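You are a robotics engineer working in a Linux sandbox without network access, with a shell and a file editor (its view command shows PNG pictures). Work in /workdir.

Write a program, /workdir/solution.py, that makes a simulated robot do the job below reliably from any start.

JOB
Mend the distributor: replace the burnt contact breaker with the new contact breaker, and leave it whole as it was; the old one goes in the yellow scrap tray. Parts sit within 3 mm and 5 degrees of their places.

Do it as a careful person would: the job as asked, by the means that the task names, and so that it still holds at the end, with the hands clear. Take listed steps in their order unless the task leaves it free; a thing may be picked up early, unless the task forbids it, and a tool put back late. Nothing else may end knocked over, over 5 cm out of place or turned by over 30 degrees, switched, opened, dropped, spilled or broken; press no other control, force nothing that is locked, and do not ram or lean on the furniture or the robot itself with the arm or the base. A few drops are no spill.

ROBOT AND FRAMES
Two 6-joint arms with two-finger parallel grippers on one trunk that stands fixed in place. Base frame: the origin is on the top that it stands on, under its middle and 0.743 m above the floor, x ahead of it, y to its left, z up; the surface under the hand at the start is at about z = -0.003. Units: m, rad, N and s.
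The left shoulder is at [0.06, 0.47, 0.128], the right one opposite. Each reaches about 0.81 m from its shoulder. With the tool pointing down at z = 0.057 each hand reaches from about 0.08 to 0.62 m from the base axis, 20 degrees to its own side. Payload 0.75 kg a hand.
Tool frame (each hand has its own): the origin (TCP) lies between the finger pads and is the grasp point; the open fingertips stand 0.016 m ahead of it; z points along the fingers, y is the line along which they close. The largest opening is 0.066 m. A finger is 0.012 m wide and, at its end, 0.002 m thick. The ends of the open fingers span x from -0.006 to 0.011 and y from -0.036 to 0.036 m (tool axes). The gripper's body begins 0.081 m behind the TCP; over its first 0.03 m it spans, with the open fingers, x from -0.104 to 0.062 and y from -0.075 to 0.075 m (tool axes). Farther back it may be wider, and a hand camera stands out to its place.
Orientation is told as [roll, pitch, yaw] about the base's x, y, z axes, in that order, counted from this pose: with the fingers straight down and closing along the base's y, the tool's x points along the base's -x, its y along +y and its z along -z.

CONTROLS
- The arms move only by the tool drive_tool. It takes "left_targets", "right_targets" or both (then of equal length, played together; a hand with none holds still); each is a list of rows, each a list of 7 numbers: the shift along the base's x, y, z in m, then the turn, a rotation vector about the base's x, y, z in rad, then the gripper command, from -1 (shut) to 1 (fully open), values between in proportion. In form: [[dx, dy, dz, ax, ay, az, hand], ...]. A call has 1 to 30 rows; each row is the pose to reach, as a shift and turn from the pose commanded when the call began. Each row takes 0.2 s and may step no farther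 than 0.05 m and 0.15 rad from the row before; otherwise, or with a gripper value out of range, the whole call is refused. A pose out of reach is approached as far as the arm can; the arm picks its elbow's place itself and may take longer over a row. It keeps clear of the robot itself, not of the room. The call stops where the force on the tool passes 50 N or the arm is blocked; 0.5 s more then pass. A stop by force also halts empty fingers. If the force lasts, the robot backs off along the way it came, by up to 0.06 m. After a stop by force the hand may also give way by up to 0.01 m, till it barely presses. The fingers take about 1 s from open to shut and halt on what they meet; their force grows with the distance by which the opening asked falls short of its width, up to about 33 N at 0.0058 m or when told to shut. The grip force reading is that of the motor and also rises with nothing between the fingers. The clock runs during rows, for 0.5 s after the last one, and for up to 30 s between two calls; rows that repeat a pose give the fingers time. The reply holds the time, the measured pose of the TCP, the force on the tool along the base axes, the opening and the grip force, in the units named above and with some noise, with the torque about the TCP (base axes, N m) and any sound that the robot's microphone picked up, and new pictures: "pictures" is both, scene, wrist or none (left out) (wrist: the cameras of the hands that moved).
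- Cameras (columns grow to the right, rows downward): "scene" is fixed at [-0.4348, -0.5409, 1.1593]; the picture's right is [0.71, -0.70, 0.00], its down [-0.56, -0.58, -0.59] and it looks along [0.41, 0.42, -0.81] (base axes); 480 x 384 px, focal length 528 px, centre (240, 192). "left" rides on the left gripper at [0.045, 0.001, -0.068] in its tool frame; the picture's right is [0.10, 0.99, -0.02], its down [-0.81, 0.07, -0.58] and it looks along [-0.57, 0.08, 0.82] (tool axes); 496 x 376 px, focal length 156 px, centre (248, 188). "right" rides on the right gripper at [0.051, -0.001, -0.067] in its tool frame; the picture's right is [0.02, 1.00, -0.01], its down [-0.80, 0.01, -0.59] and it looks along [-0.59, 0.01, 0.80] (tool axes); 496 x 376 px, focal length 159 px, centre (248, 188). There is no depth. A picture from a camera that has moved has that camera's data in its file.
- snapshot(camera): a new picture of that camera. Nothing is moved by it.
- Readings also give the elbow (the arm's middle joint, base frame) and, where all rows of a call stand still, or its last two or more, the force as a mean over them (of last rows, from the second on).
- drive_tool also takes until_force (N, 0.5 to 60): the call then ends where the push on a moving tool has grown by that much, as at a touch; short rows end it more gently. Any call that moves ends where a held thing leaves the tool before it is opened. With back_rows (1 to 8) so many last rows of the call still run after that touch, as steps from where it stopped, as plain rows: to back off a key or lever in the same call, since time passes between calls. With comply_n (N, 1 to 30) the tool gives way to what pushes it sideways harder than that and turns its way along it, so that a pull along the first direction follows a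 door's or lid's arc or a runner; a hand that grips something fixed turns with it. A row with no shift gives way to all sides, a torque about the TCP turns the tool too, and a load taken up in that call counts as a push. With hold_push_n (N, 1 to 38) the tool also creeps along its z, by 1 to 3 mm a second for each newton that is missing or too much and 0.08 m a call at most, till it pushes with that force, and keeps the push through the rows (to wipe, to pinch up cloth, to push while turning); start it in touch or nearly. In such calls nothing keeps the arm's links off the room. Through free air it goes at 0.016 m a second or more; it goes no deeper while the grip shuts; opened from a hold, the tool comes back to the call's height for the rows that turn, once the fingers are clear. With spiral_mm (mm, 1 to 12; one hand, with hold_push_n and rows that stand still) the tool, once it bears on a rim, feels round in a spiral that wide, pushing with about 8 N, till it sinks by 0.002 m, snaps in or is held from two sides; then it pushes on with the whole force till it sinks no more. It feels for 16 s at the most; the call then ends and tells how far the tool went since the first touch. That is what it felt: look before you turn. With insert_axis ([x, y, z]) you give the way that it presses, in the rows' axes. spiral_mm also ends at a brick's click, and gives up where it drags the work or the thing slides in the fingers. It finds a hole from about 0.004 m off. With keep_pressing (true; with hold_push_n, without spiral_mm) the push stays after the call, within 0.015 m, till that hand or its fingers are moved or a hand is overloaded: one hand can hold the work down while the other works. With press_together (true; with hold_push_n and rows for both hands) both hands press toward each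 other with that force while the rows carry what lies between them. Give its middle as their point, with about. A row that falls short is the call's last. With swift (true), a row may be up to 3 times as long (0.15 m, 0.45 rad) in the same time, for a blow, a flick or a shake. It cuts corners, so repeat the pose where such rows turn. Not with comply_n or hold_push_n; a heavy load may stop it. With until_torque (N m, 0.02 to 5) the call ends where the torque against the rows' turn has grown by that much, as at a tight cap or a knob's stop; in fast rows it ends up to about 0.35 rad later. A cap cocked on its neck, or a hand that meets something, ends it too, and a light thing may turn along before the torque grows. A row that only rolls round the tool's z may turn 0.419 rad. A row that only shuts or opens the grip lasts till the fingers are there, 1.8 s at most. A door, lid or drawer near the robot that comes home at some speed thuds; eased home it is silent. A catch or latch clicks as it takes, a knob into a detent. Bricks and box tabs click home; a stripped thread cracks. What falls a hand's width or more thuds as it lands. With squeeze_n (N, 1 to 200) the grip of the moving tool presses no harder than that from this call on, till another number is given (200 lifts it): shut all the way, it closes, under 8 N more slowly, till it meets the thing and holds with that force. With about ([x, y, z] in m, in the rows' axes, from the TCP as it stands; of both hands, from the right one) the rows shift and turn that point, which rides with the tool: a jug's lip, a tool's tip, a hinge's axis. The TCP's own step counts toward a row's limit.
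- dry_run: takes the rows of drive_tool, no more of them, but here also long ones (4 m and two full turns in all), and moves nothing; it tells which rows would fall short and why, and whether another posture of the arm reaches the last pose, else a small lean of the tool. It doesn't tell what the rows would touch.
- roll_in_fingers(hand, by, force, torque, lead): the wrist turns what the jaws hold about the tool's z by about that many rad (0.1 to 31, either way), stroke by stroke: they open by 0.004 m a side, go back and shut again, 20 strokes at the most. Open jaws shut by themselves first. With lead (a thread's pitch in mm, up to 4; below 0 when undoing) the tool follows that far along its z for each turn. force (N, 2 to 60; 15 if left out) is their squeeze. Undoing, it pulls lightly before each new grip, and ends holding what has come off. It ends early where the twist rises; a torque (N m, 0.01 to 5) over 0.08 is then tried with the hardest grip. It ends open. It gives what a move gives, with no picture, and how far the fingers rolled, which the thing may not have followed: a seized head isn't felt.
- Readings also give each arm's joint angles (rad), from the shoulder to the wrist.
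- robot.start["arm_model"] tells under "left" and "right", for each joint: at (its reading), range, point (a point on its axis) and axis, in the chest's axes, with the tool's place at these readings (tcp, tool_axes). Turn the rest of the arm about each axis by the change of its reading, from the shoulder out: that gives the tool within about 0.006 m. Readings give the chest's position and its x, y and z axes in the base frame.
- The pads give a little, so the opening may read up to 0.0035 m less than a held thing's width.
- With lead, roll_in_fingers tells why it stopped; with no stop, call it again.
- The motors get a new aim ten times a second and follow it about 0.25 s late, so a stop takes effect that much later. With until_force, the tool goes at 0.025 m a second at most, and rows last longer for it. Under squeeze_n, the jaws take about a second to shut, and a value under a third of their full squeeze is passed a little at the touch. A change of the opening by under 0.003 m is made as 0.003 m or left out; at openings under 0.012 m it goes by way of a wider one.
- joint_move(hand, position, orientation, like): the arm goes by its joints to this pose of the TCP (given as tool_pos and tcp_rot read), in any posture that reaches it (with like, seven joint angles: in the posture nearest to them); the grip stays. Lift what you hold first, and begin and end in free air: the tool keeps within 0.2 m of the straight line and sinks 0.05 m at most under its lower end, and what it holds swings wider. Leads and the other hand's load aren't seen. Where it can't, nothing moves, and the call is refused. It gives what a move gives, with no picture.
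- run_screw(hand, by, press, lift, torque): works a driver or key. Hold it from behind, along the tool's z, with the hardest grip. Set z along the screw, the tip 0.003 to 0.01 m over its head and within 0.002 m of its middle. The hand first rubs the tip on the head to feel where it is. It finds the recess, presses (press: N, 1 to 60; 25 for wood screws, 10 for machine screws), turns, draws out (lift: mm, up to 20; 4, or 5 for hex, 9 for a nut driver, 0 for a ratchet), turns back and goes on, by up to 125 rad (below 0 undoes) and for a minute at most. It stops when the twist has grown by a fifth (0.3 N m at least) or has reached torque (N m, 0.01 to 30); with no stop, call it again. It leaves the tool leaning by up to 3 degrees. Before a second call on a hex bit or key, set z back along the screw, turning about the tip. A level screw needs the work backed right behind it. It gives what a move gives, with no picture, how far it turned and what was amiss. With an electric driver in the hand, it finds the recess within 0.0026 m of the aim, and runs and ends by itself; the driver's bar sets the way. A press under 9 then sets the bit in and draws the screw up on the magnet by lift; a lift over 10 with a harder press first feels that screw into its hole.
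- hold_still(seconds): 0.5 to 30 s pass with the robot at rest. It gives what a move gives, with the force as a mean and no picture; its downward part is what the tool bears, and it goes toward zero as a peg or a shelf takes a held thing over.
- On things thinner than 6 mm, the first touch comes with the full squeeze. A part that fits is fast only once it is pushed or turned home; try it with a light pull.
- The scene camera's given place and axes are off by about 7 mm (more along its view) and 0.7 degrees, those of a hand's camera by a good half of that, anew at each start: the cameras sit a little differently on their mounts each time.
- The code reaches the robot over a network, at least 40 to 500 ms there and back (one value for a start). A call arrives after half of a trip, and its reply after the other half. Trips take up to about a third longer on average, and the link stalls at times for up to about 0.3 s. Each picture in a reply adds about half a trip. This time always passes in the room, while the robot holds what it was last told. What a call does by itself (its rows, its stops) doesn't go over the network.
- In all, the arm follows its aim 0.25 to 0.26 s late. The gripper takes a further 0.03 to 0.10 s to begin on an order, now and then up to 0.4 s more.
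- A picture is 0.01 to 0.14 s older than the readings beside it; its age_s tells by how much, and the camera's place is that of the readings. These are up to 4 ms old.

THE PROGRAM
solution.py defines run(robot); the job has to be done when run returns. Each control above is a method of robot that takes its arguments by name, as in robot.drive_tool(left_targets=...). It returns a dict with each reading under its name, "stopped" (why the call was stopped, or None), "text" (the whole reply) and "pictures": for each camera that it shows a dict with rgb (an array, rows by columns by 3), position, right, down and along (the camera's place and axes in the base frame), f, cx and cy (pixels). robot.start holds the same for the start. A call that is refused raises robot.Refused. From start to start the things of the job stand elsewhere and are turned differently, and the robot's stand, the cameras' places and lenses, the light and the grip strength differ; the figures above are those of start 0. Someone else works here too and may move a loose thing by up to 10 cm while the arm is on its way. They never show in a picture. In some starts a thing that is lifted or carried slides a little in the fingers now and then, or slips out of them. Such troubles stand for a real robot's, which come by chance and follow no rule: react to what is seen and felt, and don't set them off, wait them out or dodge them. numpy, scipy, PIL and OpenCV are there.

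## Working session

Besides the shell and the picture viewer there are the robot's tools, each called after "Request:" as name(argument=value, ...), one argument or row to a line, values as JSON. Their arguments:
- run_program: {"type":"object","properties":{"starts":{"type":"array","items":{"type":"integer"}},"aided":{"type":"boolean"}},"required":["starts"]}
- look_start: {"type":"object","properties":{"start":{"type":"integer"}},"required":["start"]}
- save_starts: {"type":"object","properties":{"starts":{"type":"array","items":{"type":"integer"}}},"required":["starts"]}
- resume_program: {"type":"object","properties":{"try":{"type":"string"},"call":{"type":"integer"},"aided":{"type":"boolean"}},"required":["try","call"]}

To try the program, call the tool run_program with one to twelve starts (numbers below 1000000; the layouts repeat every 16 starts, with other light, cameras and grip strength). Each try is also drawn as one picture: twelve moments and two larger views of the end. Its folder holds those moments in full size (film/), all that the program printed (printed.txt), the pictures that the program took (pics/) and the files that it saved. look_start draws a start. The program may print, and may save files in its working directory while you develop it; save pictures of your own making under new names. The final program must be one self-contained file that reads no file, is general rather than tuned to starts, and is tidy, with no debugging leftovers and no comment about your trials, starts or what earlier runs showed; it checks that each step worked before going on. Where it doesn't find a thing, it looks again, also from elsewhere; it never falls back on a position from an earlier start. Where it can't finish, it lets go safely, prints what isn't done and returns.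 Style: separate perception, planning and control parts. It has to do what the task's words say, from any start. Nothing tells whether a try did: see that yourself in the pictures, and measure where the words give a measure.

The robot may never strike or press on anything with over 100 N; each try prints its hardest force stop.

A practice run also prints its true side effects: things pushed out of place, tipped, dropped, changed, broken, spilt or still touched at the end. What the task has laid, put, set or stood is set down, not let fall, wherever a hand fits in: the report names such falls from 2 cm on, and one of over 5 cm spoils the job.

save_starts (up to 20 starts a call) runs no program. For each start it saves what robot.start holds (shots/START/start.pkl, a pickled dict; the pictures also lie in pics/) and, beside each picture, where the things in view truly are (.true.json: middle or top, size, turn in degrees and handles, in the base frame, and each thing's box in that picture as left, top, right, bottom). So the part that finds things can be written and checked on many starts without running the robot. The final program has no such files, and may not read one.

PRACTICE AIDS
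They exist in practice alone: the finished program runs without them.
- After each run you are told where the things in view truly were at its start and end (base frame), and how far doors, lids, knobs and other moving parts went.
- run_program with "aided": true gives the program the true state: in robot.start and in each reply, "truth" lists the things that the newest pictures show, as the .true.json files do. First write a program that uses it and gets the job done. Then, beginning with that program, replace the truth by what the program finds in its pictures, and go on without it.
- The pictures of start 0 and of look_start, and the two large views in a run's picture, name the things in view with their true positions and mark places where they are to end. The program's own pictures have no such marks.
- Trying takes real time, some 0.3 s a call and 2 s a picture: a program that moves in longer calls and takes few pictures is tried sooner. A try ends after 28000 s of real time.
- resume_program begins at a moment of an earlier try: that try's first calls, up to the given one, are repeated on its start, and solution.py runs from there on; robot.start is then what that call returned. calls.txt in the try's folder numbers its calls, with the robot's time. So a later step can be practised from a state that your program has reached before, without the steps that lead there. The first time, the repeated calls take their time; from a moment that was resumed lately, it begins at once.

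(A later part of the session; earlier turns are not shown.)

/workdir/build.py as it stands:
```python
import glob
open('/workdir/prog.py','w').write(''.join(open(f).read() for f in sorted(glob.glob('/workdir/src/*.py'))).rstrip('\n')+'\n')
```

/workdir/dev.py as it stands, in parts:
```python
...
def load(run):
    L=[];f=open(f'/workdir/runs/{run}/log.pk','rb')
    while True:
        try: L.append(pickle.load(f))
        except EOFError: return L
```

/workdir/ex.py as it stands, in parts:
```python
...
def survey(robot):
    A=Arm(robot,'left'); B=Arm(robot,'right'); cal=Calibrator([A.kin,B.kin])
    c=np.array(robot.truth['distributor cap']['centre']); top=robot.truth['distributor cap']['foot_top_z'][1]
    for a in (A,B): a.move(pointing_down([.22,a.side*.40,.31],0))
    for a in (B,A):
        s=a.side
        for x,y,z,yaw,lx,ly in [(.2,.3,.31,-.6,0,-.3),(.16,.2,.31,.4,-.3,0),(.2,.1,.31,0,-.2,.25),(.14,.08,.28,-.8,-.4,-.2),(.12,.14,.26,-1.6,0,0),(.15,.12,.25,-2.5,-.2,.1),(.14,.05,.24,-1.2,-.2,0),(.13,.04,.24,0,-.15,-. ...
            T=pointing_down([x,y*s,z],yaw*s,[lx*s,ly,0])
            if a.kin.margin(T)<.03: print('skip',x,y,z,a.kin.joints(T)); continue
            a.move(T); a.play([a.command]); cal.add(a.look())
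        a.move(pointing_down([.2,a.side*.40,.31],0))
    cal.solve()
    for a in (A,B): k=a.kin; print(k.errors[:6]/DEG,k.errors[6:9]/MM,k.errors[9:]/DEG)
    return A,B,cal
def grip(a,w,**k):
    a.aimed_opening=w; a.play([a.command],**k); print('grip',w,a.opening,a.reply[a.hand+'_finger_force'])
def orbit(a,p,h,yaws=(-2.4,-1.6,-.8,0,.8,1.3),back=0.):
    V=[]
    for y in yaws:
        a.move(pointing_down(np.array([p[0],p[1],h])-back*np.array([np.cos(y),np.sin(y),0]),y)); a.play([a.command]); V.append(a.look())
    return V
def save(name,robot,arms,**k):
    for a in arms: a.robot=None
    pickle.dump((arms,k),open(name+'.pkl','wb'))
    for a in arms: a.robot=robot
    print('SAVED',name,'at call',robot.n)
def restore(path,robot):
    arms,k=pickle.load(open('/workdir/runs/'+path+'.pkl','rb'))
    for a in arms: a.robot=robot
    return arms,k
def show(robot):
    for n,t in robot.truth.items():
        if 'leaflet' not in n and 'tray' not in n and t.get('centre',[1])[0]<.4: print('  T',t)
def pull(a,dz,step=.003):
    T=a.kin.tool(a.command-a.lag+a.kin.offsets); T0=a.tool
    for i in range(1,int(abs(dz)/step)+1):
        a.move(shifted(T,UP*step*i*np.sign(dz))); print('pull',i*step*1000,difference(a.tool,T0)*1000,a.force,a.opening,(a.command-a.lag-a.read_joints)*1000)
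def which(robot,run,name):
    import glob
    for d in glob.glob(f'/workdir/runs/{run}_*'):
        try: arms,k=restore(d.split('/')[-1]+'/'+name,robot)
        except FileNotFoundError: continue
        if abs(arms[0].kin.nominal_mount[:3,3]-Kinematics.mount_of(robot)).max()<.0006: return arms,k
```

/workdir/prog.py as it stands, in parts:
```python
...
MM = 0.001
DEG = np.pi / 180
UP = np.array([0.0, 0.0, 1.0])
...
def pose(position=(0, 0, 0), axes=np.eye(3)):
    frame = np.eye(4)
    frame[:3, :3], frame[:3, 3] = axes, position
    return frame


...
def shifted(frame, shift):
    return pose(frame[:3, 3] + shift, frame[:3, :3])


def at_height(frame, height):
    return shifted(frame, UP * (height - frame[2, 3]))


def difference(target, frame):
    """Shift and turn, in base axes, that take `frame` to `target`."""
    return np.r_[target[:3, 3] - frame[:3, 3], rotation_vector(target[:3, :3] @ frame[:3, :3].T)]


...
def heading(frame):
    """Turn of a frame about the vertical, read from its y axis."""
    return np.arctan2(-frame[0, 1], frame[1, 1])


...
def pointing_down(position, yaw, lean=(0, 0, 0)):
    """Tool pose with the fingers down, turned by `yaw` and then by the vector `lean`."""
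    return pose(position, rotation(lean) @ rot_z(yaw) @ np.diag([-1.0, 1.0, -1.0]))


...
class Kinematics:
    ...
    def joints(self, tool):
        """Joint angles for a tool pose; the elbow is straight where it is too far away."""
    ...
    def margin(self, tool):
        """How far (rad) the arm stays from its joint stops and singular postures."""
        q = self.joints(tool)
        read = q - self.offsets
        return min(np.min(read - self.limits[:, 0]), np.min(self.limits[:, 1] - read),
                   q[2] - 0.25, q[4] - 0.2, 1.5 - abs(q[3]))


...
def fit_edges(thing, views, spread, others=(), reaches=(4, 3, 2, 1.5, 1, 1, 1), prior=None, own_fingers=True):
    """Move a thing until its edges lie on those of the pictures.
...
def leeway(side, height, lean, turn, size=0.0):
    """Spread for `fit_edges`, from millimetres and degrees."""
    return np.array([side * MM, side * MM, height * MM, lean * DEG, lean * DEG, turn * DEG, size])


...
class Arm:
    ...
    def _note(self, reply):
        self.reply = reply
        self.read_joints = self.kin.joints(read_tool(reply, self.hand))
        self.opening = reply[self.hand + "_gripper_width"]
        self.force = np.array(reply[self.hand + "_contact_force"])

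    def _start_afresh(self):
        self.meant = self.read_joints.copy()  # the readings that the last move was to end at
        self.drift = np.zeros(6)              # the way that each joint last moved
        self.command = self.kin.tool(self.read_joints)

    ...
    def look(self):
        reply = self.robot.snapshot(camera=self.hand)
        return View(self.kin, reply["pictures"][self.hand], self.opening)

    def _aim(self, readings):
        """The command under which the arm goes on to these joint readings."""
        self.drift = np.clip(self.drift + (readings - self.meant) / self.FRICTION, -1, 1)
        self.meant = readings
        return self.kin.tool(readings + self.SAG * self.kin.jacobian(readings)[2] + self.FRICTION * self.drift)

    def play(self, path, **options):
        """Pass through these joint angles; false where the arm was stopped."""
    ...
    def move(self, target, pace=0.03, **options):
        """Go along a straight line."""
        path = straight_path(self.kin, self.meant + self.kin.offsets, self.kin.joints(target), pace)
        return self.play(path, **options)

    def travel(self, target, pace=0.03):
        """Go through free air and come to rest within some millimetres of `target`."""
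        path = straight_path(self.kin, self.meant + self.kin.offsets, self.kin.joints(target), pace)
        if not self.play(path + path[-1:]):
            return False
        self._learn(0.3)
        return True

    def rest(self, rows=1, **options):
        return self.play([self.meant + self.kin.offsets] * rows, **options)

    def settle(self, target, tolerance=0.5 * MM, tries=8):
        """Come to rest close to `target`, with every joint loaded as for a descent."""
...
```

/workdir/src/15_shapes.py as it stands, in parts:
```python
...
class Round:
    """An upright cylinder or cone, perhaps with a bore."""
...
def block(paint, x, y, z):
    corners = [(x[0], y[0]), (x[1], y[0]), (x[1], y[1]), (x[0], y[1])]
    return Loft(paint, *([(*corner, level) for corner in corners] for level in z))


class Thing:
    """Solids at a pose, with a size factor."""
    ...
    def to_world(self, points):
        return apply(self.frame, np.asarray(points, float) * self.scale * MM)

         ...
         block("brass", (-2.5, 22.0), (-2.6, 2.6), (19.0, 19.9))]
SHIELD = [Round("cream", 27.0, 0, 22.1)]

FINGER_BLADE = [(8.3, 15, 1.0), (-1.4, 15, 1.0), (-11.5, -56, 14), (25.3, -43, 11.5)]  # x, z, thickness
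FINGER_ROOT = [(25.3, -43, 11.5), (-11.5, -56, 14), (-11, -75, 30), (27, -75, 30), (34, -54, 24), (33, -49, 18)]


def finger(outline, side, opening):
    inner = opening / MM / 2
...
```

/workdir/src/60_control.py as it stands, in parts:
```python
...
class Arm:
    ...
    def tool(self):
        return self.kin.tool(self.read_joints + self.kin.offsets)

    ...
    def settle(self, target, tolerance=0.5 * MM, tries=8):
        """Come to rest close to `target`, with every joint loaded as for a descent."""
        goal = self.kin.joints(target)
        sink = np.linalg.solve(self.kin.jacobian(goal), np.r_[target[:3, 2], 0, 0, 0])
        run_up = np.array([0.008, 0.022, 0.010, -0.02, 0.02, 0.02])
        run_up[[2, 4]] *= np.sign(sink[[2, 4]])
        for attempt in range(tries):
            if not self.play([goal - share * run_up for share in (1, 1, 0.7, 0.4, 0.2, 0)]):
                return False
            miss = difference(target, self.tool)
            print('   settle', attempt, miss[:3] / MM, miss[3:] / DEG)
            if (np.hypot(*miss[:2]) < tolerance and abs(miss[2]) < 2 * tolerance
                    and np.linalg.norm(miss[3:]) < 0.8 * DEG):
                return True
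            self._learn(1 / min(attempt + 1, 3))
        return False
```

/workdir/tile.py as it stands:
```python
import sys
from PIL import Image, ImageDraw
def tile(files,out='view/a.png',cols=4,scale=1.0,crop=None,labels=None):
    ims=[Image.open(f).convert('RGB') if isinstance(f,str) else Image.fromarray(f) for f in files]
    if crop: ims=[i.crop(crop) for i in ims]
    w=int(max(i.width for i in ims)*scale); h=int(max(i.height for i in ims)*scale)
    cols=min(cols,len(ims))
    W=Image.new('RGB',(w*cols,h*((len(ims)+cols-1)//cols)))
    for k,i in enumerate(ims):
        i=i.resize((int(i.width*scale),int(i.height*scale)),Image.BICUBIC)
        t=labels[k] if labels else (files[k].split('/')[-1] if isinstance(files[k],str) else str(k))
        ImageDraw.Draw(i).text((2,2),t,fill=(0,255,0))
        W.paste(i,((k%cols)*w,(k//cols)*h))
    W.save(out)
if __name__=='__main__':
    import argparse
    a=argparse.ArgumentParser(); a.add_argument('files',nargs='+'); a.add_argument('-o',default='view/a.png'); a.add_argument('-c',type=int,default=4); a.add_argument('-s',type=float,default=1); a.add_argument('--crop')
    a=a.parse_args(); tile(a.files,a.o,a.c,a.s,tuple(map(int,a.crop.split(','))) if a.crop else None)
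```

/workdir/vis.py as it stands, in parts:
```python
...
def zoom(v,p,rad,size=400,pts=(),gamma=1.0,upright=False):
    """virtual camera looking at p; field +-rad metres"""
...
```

View /workdir/view/a.png

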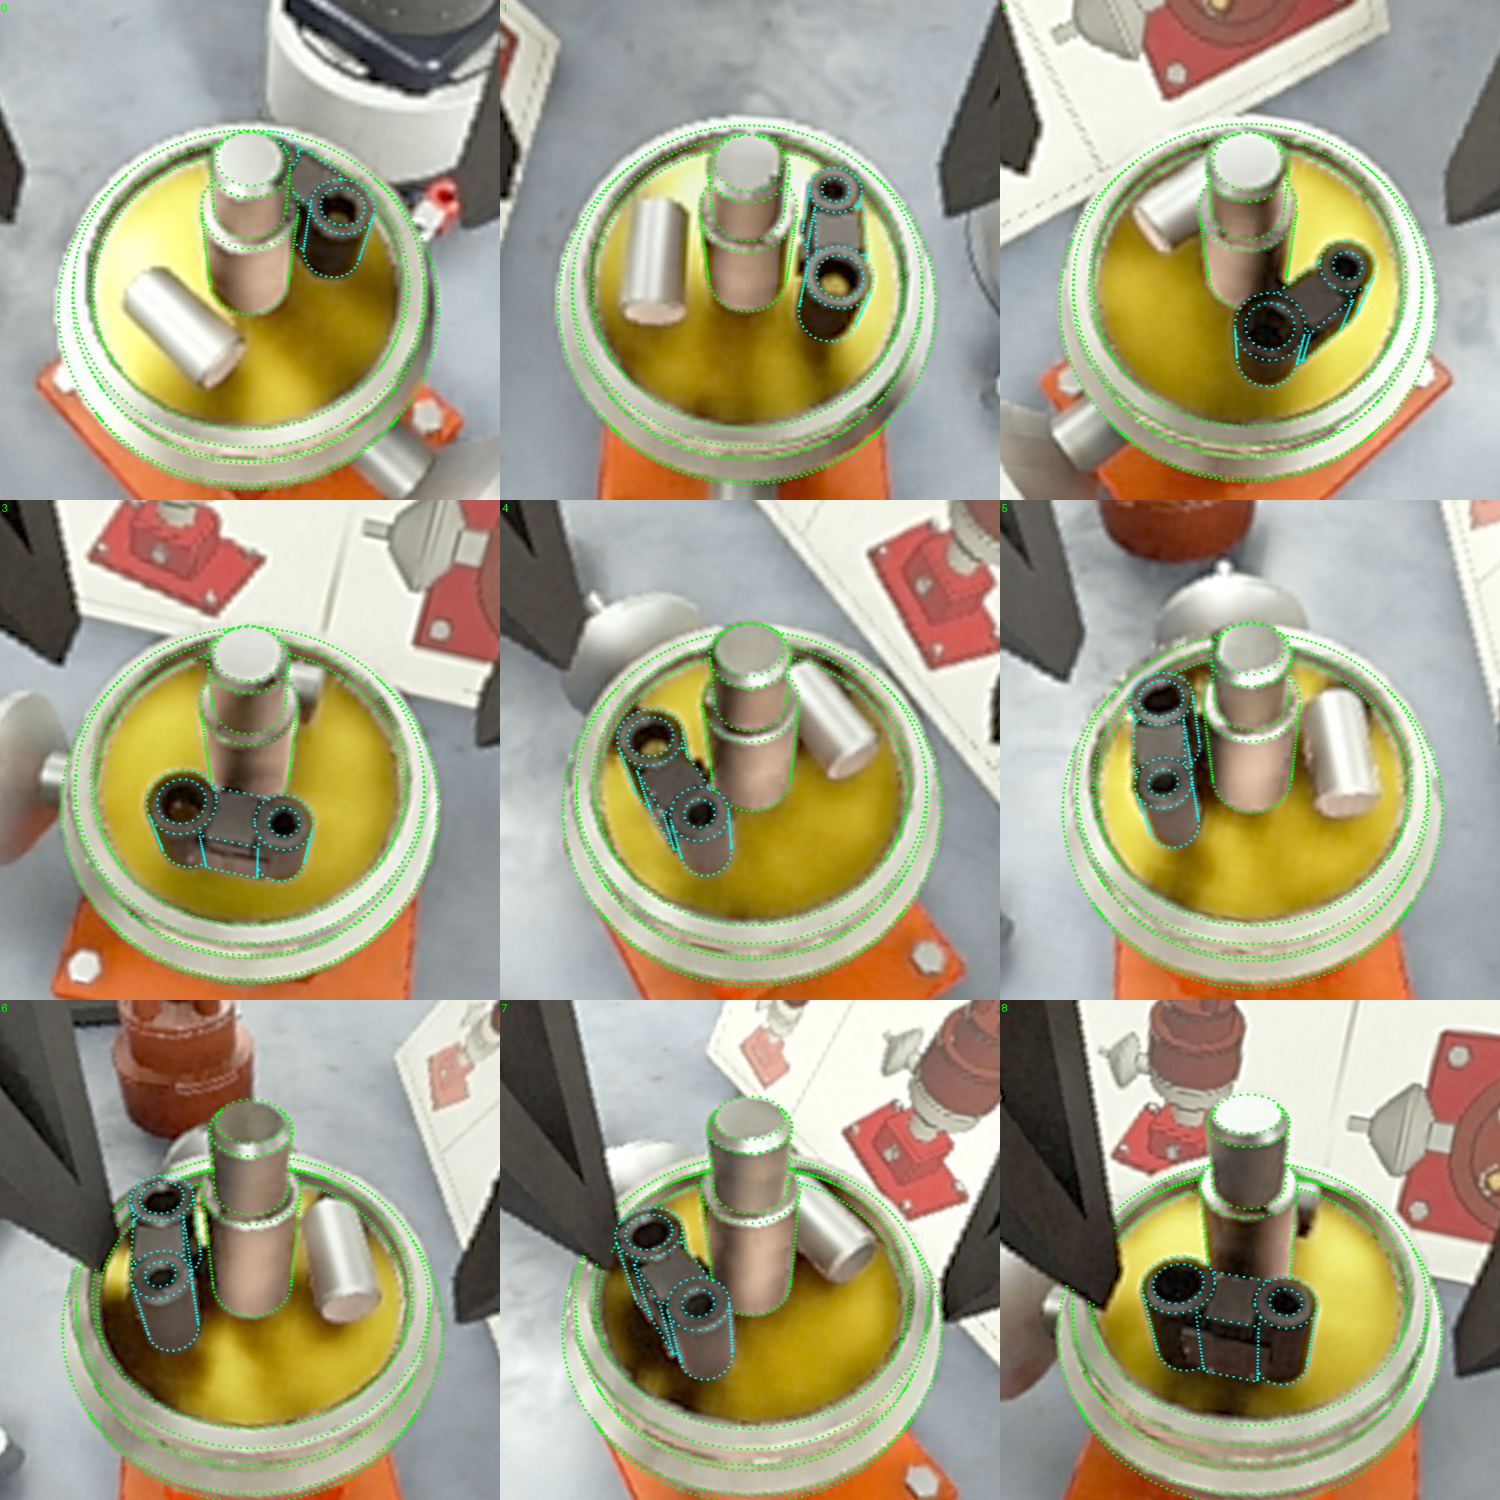

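```bash
cd /workdir && python - <<'E'
s=open('src/15_shapes.py').read()
s=s.replace('''SHIELD = [Round("cream", 27.0, 0, 22.1)]
''','''SHIELD = [Round("cream", 27.0, 0, 22.1)]
BREAKER = [Round("red", 5.3, 0, 16.4, (-8, 0), bore=3.5), Round("steel", 4.4, 0, 16.4, (8, 0), bore=2.3),
           block("steel", (-3.5, 4.5), (-3.5, 3.5), (0, 16))]
BODY = [Round("steel", 35.8, -6.2, -0.2), Round("steel", 32.5, -0.2, 2.8), Round("steel", 31.4, 6.8, 7, bore=28.6),
        Round("brass", 28.6, 3.2, 3.4), Round("steel", 7.3, 3.4, 28.2), Round("steel", 5.5, 28.2, 39.1),
        Round("steel", 5.5, 39.1, 40.5, top_radius=4.5)]
''')
open('src/15_shapes.py','w').write(s)
s=open('ex.py').read()
s=s[:s.index('def grip')]+'''def grip(a,w,**k):
    a.aimed_opening=w; a.rest(**k); print('grip',w,a.opening,a.reply[a.hand+'_finger_force'])
def go(a,T,pace=.03):
    m=a.kin.margin(T); assert m>0,('margin',m,a.kin.joints(T))
    c=a.command; ok=a.travel(T,pace); print('go',T[:3,3]/MM,'miss',difference(a.tool,T)*1000); assert ok
def orbit(a,p,h,yaws=(-2.4,-1.6,-.8,0,.8,1.3),back=0.):
    V=[]
    for y in yaws:
        go(a,pointing_down(np.array([p[0],p[1],h])-back*np.array([np.cos(y),np.sin(y),0]),y)); V.append(a.look())
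    return V
def save(name,robot,arms,**k):
    for a in arms: a.robot=None
    pickle.dump((arms,k),open(name+'.pkl','wb'))
    for a in arms: a.robot=robot
    print('SAVED',name,'at call',robot.n)
def restore(path,robot):
    arms,k=pickle.load(open('/workdir/runs/'+path+'.pkl','rb'))
    for a in arms: a.robot=robot
    return arms,k
def show(robot):
    for n,t in robot.truth.items():
        if 'leaflet' not in n and 'tray' not in n and t.get('centre',[1])[0]<.4: print('  T',t)
def pull(a,dz,step=.003,stall=.004):
    T=a.goal; T0=a.tool
    n=int(np.ceil(abs(dz)/step-1e-6))
    for i in range(1,n+1):
        d=dz*i/n; a.move(shifted(T,UP*d)); e=difference(a.tool,T0)
        print('pull %.1f'%(d*1000),e*1000,a.force,a.opening,(a.kin.joints(a.command)-a.read_joints)*1000)
        if abs(d-e[2])>stall: return False
    return True
'''
s=s.replace("a.move(T); a.play([a.command]); cal.add","a.travel(T); cal.add").replace("a.move(pointing_down([.2","a.travel(pointing_down([.2")
open('ex.py','w').write(s)
E
python build.py; cat > solution.py <<'E'
import sys; sys.path.insert(0,'/workdir')
from ex import *
@wrap_run
def run(robot):
    (A,B),k=restore('009_start6/s2',robot); c=k['cap']; s=c.scale; table=k['table']
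    r=robot.hold_still(seconds=.5)
    for a in (A,B):
        a._note(r); a._start_afresh(); a.command=a._aim(a.meant)
    body,f=fit_edges(Thing(BODY,c.frame,s),k['V3'][:9],leeway(2,2,.01,.01))
    old,f=fit_edges(Thing(BREAKER,pose(body.to_world([.4,-14.6,3.5]),c.frame[:3,:3]),s),k['V3'][:9],leeway(2,1,.01,3),[body]); print(old.position/MM,f)
    go(A,at_height(A.tool,.2)); go(A,pointing_down([.14,.25,.25],0)); go(A,pointing_down([.2,.4,.3],0))
    go(B,pointing_down([.15,-.3,.25],0));go(B,pointing_down([.13,-.15,.2],0)); go(B,pointing_down([.12,-.02,.18],0)); grip(B,.042)
    V=orbit(B,old.position,.17,(.8,-.8,0))
    body,f=fit_edges(body,V,leeway(2,2,.01,.01),[old]);old,f=fit_edges(old,V,leeway(2,1,.01,3),[body]); print(old.position/MM,heading(old.frame)/DEG,f)
    G=pointing_down(old.to_world([-.45,3.4/s,20]),heading(old.frame)+np.pi/2)
    go(B,shifted(G,UP*.03),.01); B.settle(shifted(G,UP*.016)); VH=[B.look()]
    assert pull(B,-.016,.002); VH.append(B.look())
    grip(B,0); VH.append(B.look())
    pull(B,.024,.002,.01); VH.append(B.look()); show(robot)
    go(B,shifted(G,[-.01,0,.035]),.005); go(B,shifted(G,[-.02,-.02,.06]),.01)
    VP=[]
    for d,y in (((-.025,0,.03),0),((-.02,-.02,.035),.6),((-.02,-.02,.06),.6),((0,-.03,.06),1.5),((0,0,.06),-.8),((-.02,0,.06),0)):
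        go(B,pointing_down(G[:3,3]+d,y),.01); VP.append(B.look())
    show(robot)
    save('s3',robot,(A,B),V=V,VH=VH,VP=VP,G=G,body=body,old=old,table=table,truth=robot.truth)
E
```

```text
(no output)
```

Request:
resume_program(
  try="009_start6",
  call=255,
  aided=true,
)

```text
start 6: the program ran to its end; ended at 378 s after 61 calls; force stops 0; side effects: ds points burnt is still touched; picture: runs/010_start6/film.png
truly, at the start (base frame, m): distributor cap middle [0.143, 0.056, 0.14], turned -90.0 degrees; yellow scrap tray top [0.139, -0.22, 0.002], turned -91.0 degrees; distributor leaflet middle [0.336, 0.087, 0.122], turned -95.0 degrees; scrap tray middle [0.139, -0.22, 0.01], turned -91.0 degrees; mainshaft leaflet middle [0.606, 0.055, 0.122], turned 91.0 degrees
truly, at the end (base frame, m): contact breaker middle [0.045, 0.059, 0.007], turned 3.0 degrees; dust shield middle [0.02, 0.281, 0.01], turned -90.0 degrees; rotor arm middle [0.029, 0.186, 0.009], turned -90.0 degrees; distributor cap middle [0.126, 0.268, 0.041], turned -91.0 degrees; burnt contact breaker middle [0.107, 0.057, 0.167], turned -91.0 degrees; yellow scrap tray top [0.139, -0.22, 0.002], turned -91.0 degrees; distributor leaflet middle [0.336, 0.087, 0.122], turned -95.0 degrees; scrap tray middle [0.139, -0.22, 0.01], turned -91.0 degrees
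None real 49 s
```

```bash
cd /workdir && cat runs/010_start6/out.txt | cut -c1-200; cat > t7.py <<'E'
from vis import *
arms,k=pickle.load(open('runs/010_start6/s3.pkl','rb'))
b=k['body']; o=k['old']
tile([zoom(v,o.position+UP*.012,.035,400,gamma=.7,upright=True) for v in k['V'][1:]+k['VH']+k['VP']],cols=4)
E
python t7.py
```

```text
   #0 t=300.9 start: taken
[127.66  58.56 100.57] 0.3571523595798202
go [148.56  57.59 200.00] miss [-0.16 -0.55 -2.09  7.56  0.33  4.80]
go [140.00 250.00 250.00] miss [-1.88  0.19  0.76 -0.86  2.73  9.81]
go [200.00 400.00 300.00] miss [-2.20 -1.64  2.19 -4.71 -6.32 -7.61]
go [ 150.00 -300.00  250.00] miss [ 1.57  1.03  0.38 -2.98  1.64 -1.46]
go [ 130.00 -150.00  200.00] miss [ 0.53 -0.37  1.17  2.25 -3.14 -1.10]
go [120.00 -20.00 180.00] miss [ 1.31 -0.69  1.38  2.00  1.55 -3.67]
grip 0.042 0.0419 0.0
go [127.66  58.56 170.00] miss [ 0.08 -0.64  2.26 -3.85  0.73  3.43]
go [127.66  58.56 170.00] miss [ 0.06  0.81 -2.11 -1.93  0.07 -3.32]
go [127.66  58.56 170.00] miss [-0.33  1.08  0.91 -0.30  1.29  1.95]
[127.23  57.96 100.07] -89.78445944043774 0.42737539801695223
go [130.63  58.47 152.43] miss [ 1.71  0.79 -6.11 -9.94  0.74 -1.91]
   settle 0 [-0.36  0.17 -2.64] [-0.57  0.00  0.32]
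   settle 1 [-0.37  0.33  1.51] [ 0.39  0.07 -0.20]
   settle 2 [0.75 1.04 1.74] [ 0.50  0.07 -0.19]
   settle 3 [ 0.03 -0.44 -1.84] [-0.41 -0.20 -0.15]
   settle 4 [0.33 0.13 1.86] [ 0.24 -0.19  0.20]
   settle 5 [-0.07 -0.24 -1.69] [-0.12 -0.17 -0.33]
   settle 6 [ 0.35 -0.24 -0.47] [-0.12  0.03  0.03]
pull -2.0 [-0.10  0.22 -2.40 -0.01  0.03 -0.27] [0.20 4.00 2.20] 0.0419 [  1.97 -10.69   0.56  -2.43  -1.36   1.78]
pull -4.0 [-0.31 -0.35 -4.72 -1.99 -0.07  0.41] [0.30 3.50 2.80] 0.0419 [ 1.60 -9.88 -2.56 -2.07 -1.34  2.11]
pull -6.0 [-0.00 -0.04 -5.92 -1.95 -0.14  1.31] [0.40 2.20 2.40] 0.0419 [  2.06 -12.02   3.48  -2.01  -5.43   3.47]
pull -8.0 [-0.10 -0.12 -7.82 -1.96 -0.12  1.06] [0.90 2.30 2.70] 0.0419 [  1.90 -11.72   2.94  -2.03  -5.39   3.06]
pull -10.0 [-0.00  0.20 -9.70  0.05 -0.02  0.81] [0.40 2.60 3.20] 0.0419 [  2.14 -11.49   2.75  -2.38  -3.56   3.04]
pull -12.0 [  0.10  -0.07 -12.00   0.05  -0.02   0.49] [1.00 2.60 3.50] 0.0419 [  2.40 -10.20  -0.64  -2.39  -1.51   2.98]
pull -14.0 [ -0.10  -0.15 -14.32  -1.97  -0.08   0.26] [0.30 3.80 3.10] 0.0419 [  1.93 -11.65   0.92  -2.06  -3.59   2.27]
pull -16.0 [ -0.10  -0.13 -16.22  -1.97  -0.07   0.04] [0.40 4.20 2.30] 0.0419 [  1.93 -11.65   1.42  -2.07  -4.00   2.04]
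grip 0 0.0281 30.5
pull 2.0 [-0.10 -0.10 -0.00 -0.01  0.01 -0.02] [0.50 0.40 2.00] 0.0281 [  1.40 -12.47 -17.48  -1.26  15.75  -1.76]
pull 4.0 [ 0.10 -0.65  4.47 -1.95 -1.09  0.49] [-1.00 -9.60 -2.60] 0.0281 [  1.40 -11.47 -17.68   0.08   7.33  -1.23]
pull 6.0 [ 0.09 -0.10  9.48 -1.95 -1.12  1.18] [ -1.80 -11.60  -2.20] 0.0281 [  1.25 -14.28  -4.46   0.11  -4.90  -0.64]
pull 8.0 [ 0.10 -0.50  9.46 -2.95 -1.16  1.16] [-0.40 -7.80 -2.10] 0.0281 [  1.29 -13.02 -13.21   0.28   1.72  -0.63]
pull 10.0 [-0.01  0.06 13.18 -1.95 -1.13  1.67] [ -1.30 -11.70  -2.70] 0.0281 [  1.02 -14.86  -3.90   0.13  -4.59  -0.35]
pull 12.0 [-0.11 -0.34 13.17 -2.96 -1.17  1.64] [-1.20 -9.10 -3.10] 0.0281 [  0.87 -13.23 -13.06   0.29   2.20  -0.53]
pull 14.0 [-0.01  0.22 16.88 -1.98 -2.05  0.14] [ -1.10 -10.50  -2.50] 0.0281 [  0.64 -15.11  -3.41   1.04  -4.14  -2.18]
pull 16.0 [-0.21 -0.39 17.26 -4.02 -1.13  0.18] [ -1.40 -10.50  -2.90] 0.0281 [  0.66 -13.32 -11.27   0.40   0.19  -2.14]
pull 18.0 [-0.30 -0.51 18.63 -7.02 -1.27  0.44] [-1.20 -8.30 -2.60] 0.0281 [  0.31 -15.66  -9.20   0.92  -2.50  -2.17]
pull 20.0 [ 0.00 -0.13 21.67 -3.00 -1.16  0.76] [ -1.40 -10.80  -2.80] 0.0281 [  1.02 -13.89  -8.87   0.30  -0.62  -1.16]
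pull 22.0 [-0.30 -0.36 23.87 -3.02 -1.16  1.01] [ -1.10 -11.30  -3.20] 0.0281 [  0.51 -12.55 -10.60   0.30  -0.25  -1.40]
pull 24.0 [-0.09  0.11 26.78 -2.01 -1.19  1.44] [ -0.50 -10.70  -2.90] 0.0281 [  0.82 -14.60  -3.89   0.20  -3.91  -0.63]
  T {'name': 'contact breaker', 'centre': [0.045, 0.059, 0.007], 'size': [0.029, 0.013, 0.019], 'yaw': 3.0, 'tilt': 0, 'foot_top_z': [-0.002, 0.016]}
  T {'name': 'dust shield', 'centre': [0.02, 0.281, 0.01], 'size': [0.062, 0.062, 0.025], 'yaw': -90.0, 'tilt': 0, 'foot_top_z': [-0.002, 0.023]}
  T {'name': 'rotor arm', 'centre': [0.029, 0.186, 0.009], 'size': [0.037, 0.025, 0.022], 'yaw': -90.0, 'tilt': 0, 'foot_top_z': [-0.002, 0.02]}
  T {'name': 'distributor cap', 'centre': [0.126, 0.268, 0.041], 'size': [0.084, 0.084, 0.088], 'yaw': -91.0, 'tilt': 0, 'foot_top_z': [-0.002, 0.085]}
  T {'name': 'burnt contact breaker', 'centre': [0.127, 0.056, 0.136], 'size': [0.029, 0.013, 0.019], 'yaw': -90.0, 'tilt': 0, 'foot_top_z': [0.126, 0.145]}
go [120.63  58.47 157.43] miss [-0.77  0.29  1.29 -4.29 -4.09  3.10]
go [110.63  38.47 182.43] miss [  1.05   0.80  -7.03 -16.79  -0.97   1.84]
go [105.63  58.47 152.43] miss [ 0.20 -0.26  2.66  6.74 -2.77 -0.35]
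go [110.63  38.47 157.43] miss [ -0.02   0.94  -5.99 -10.98  -1.37  -2.35]
go [110.63  38.47 182.43] miss [ 0.84 -0.87 -0.37 -5.89 -1.88  1.07]
go [130.63  28.47 182.43] miss [-0.26  1.44 -3.49 -6.74  6.10 -2.58]
go [130.63  58.47 182.43] miss [-1.30 -0.70  5.04  3.27 -8.40  1.56]
go [110.63  58.47 182.43] miss [ -0.60   0.35  -4.51 -12.07  -8.37  -1.22]
  T {'name': 'contact breaker', 'centre': [0.045, 0.059, 0.007], 'size': [0.029, 0.013, 0.019], 'yaw': 3.0, 'tilt': 0, 'foot_top_z': [-0.002, 0.016]}
  T {'name': 'dust shield', 'centre': [0.02, 0.281, 0.01], 'size': [0.062, 0.062, 0.025], 'yaw': -90.0, 'tilt': 0, 'foot_top_z': [-0.002, 0.023]}
  T {'name': 'rotor arm', 'centre': [0.029, 0.186, 0.009], 'size': [0.037, 0.025, 0.022], 'yaw': -90.0, 'tilt': 0, 'foot_top_z': [-0.002, 0.02]}
  T {'name': 'distributor cap', 'centre': [0.126, 0.268, 0.041], 'size': [0.084, 0.084, 0.088], 'yaw': -91.0, 'tilt': 0, 'foot_top_z': [-0.002, 0.085]}
  T {'name': 'burnt contact breaker', 'centre': [0.107, 0.057, 0.167], 'size': [0.029, 0.013, 0.019], 'yaw': -91.0, 'tilt': 1, 'foot_top_z': [0.157, 0.176]}
SAVED s3 at call 61
```

View /workdir/view/a.png

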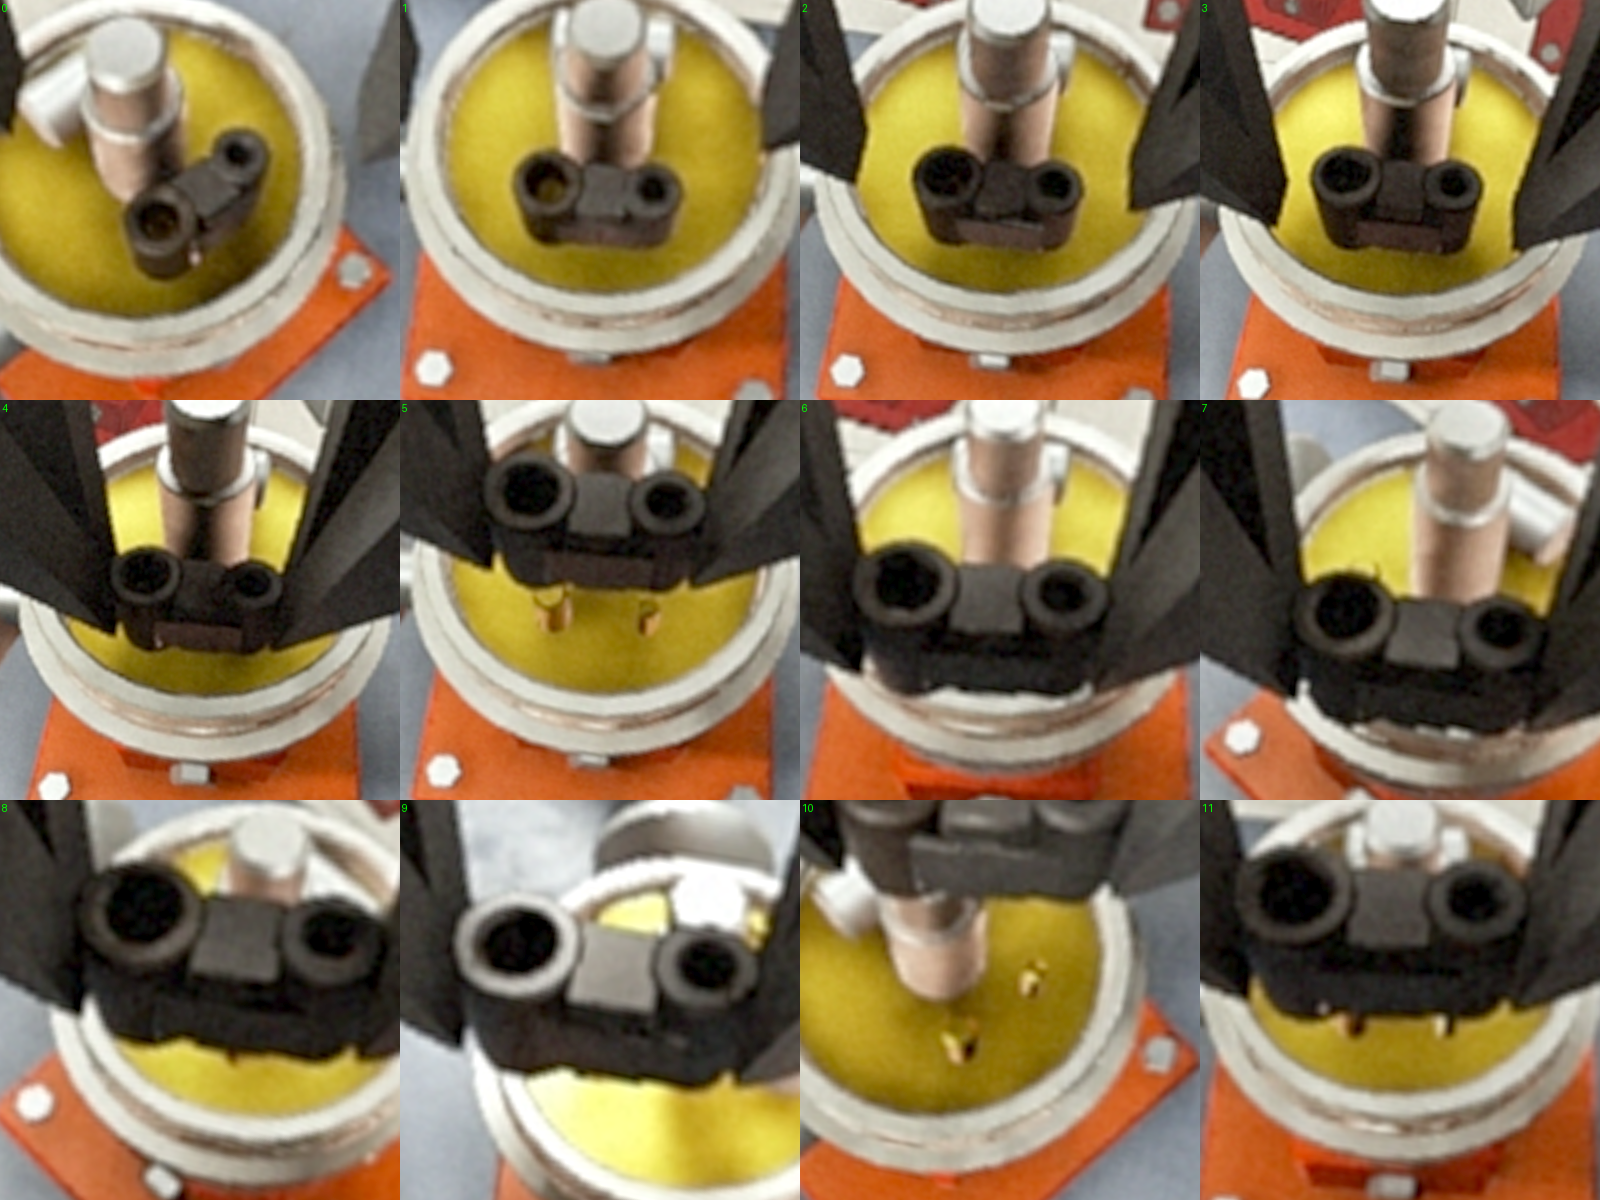

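```bash
cd /workdir
tail -2 runs/010_start6/calls.txt; sed -i 's/abs(miss\[2\]) < 2 \* tolerance/abs(miss[2]) < 2.5 * MM/' src/60_control.py; python build.py
cat >> ex.py <<'E'
def lower(a,z,step=.001,stall=.003,verbose=False):
    """step down until the tool stalls or passes z by 3 mm"""
    T=a.goal; T0=a.tool; d=0
    while True:
        d+=step; a.move(shifted(T,-UP*d)); e=difference(a.tool,T0)
        if verbose: print('  low %.1f'%(d*1000),e*1000,a.force,a.opening,(a.kin.joints(a.command)-a.read_joints)*1000)
        if d+e[2]>stall or a.tool[2,3]<z-.003: return a.tool[2,3]-z
E
cat > solution.py <<'E'
import sys; sys.path.insert(0,'/workdir')
from ex import *
@wrap_run
def run(robot):
    (A,B),k=restore('010_start6/s3',robot); body=k['body']; s=body.scale; table=k['table']
    G=k['VH'][2].tool; VH=[]
    go(B,shifted(G,UP*.03),.01)
    for dx,dy in ((0,0),(1,0),(-1,0),(0,1),(0,-1),(-2,0),(0,2),(0,-2)):
        T=shifted(G,[dx*MM,dy*MM,0]); B.settle(shifted(T,UP*.016),.0003)
        r=lower(B,G[2,3],.0015,.004,dx==dy or dx==-2); print('TRY',dx,dy,'end',difference(B.tool,G)*1000,B.force); VH.append(B.look()); print(robot.truth['burnt contact breaker'])
        B.move(shifted(T,UP*.02),.003)
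    go(B,shifted(G,[-.01,0,.035]),.005); go(B,shifted(G,[-.02,-.02,.06]),.01); go(B,pointing_down([.14,-.22,.15],0))
    go(B,pointing_down([.14,-.22,.045],0)); VT=[B.look()]; print(lower(B,table+.02,.002,.003,True)); grip(B,.045); go(B,pointing_down([.14,-.22,.08],0),.01)
    VT+=orbit(B,[.14,-.22],.08,(0,1,2,3))+orbit(B,[.14,-.22],.18,(3,1.5,0))
    go(B,pointing_down([.12,-.02,.18],0)); VP=orbit(B,G[:3,3],.175,(-1.2,-.6,0,.6,1.2))+orbit(B,G[:3,3]-[.01,0,0],.14,(0,))
    go(B,shifted(G,[-.01,0,.055]));go(B,pointing_down([.14,-.22,.2],0))
    save('s4',robot,(A,B),VH=VH,VP=VP,VT=VT,G=G,body=body,old=k['old'],table=table,truth=robot.truth)
E
python - <<'E'
s=open('/workdir/solution.py').read()
s=s.replace("(-1.2,-.6,0,.6,1.2))+orbit","(-1.2,-.6,1.2,.6,0))+orbit")
open('/workdir/solution.py','w').write(s)
E
```

```text
315 377.5 s drive_tool
316 377.6 s snapshot
```

Request:
resume_program(
  try="010_start6",
  call=316,
  aided=true,
)

```text
start 6: the program ran to its end; ended at 623 s after 222 calls; force stops 0; side effects: none; picture: runs/011_start6/film.png
truly, at the start (base frame, m): distributor cap middle [0.143, 0.056, 0.14], turned -90.0 degrees; yellow scrap tray top [0.139, -0.22, 0.002], turned -91.0 degrees; distributor leaflet middle [0.336, 0.087, 0.122], turned -95.0 degrees; scrap tray middle [0.139, -0.22, 0.01], turned -91.0 degrees; mainshaft leaflet middle [0.606, 0.055, 0.122], turned 91.0 degrees
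truly, at the end (base frame, m): contact breaker middle [0.045, 0.059, 0.007], turned 3.0 degrees; dust shield middle [0.02, 0.281, 0.01], turned -90.0 degrees; rotor arm middle [0.029, 0.186, 0.009], turned -90.0 degrees; distributor cap middle [0.126, 0.268, 0.041], turned -91.0 degrees; burnt contact breaker middle [0.132, -0.224, 0.011], turned -90.0 degrees; yellow scrap tray top [0.139, -0.223, 0.002], turned -91.0 degrees; scrap tray middle [0.139, -0.223, 0.01], turned -91.0 degrees; distributor leaflet middle [0.336, 0.087, 0.122], turned -95.0 degrees
None real 173 s
```

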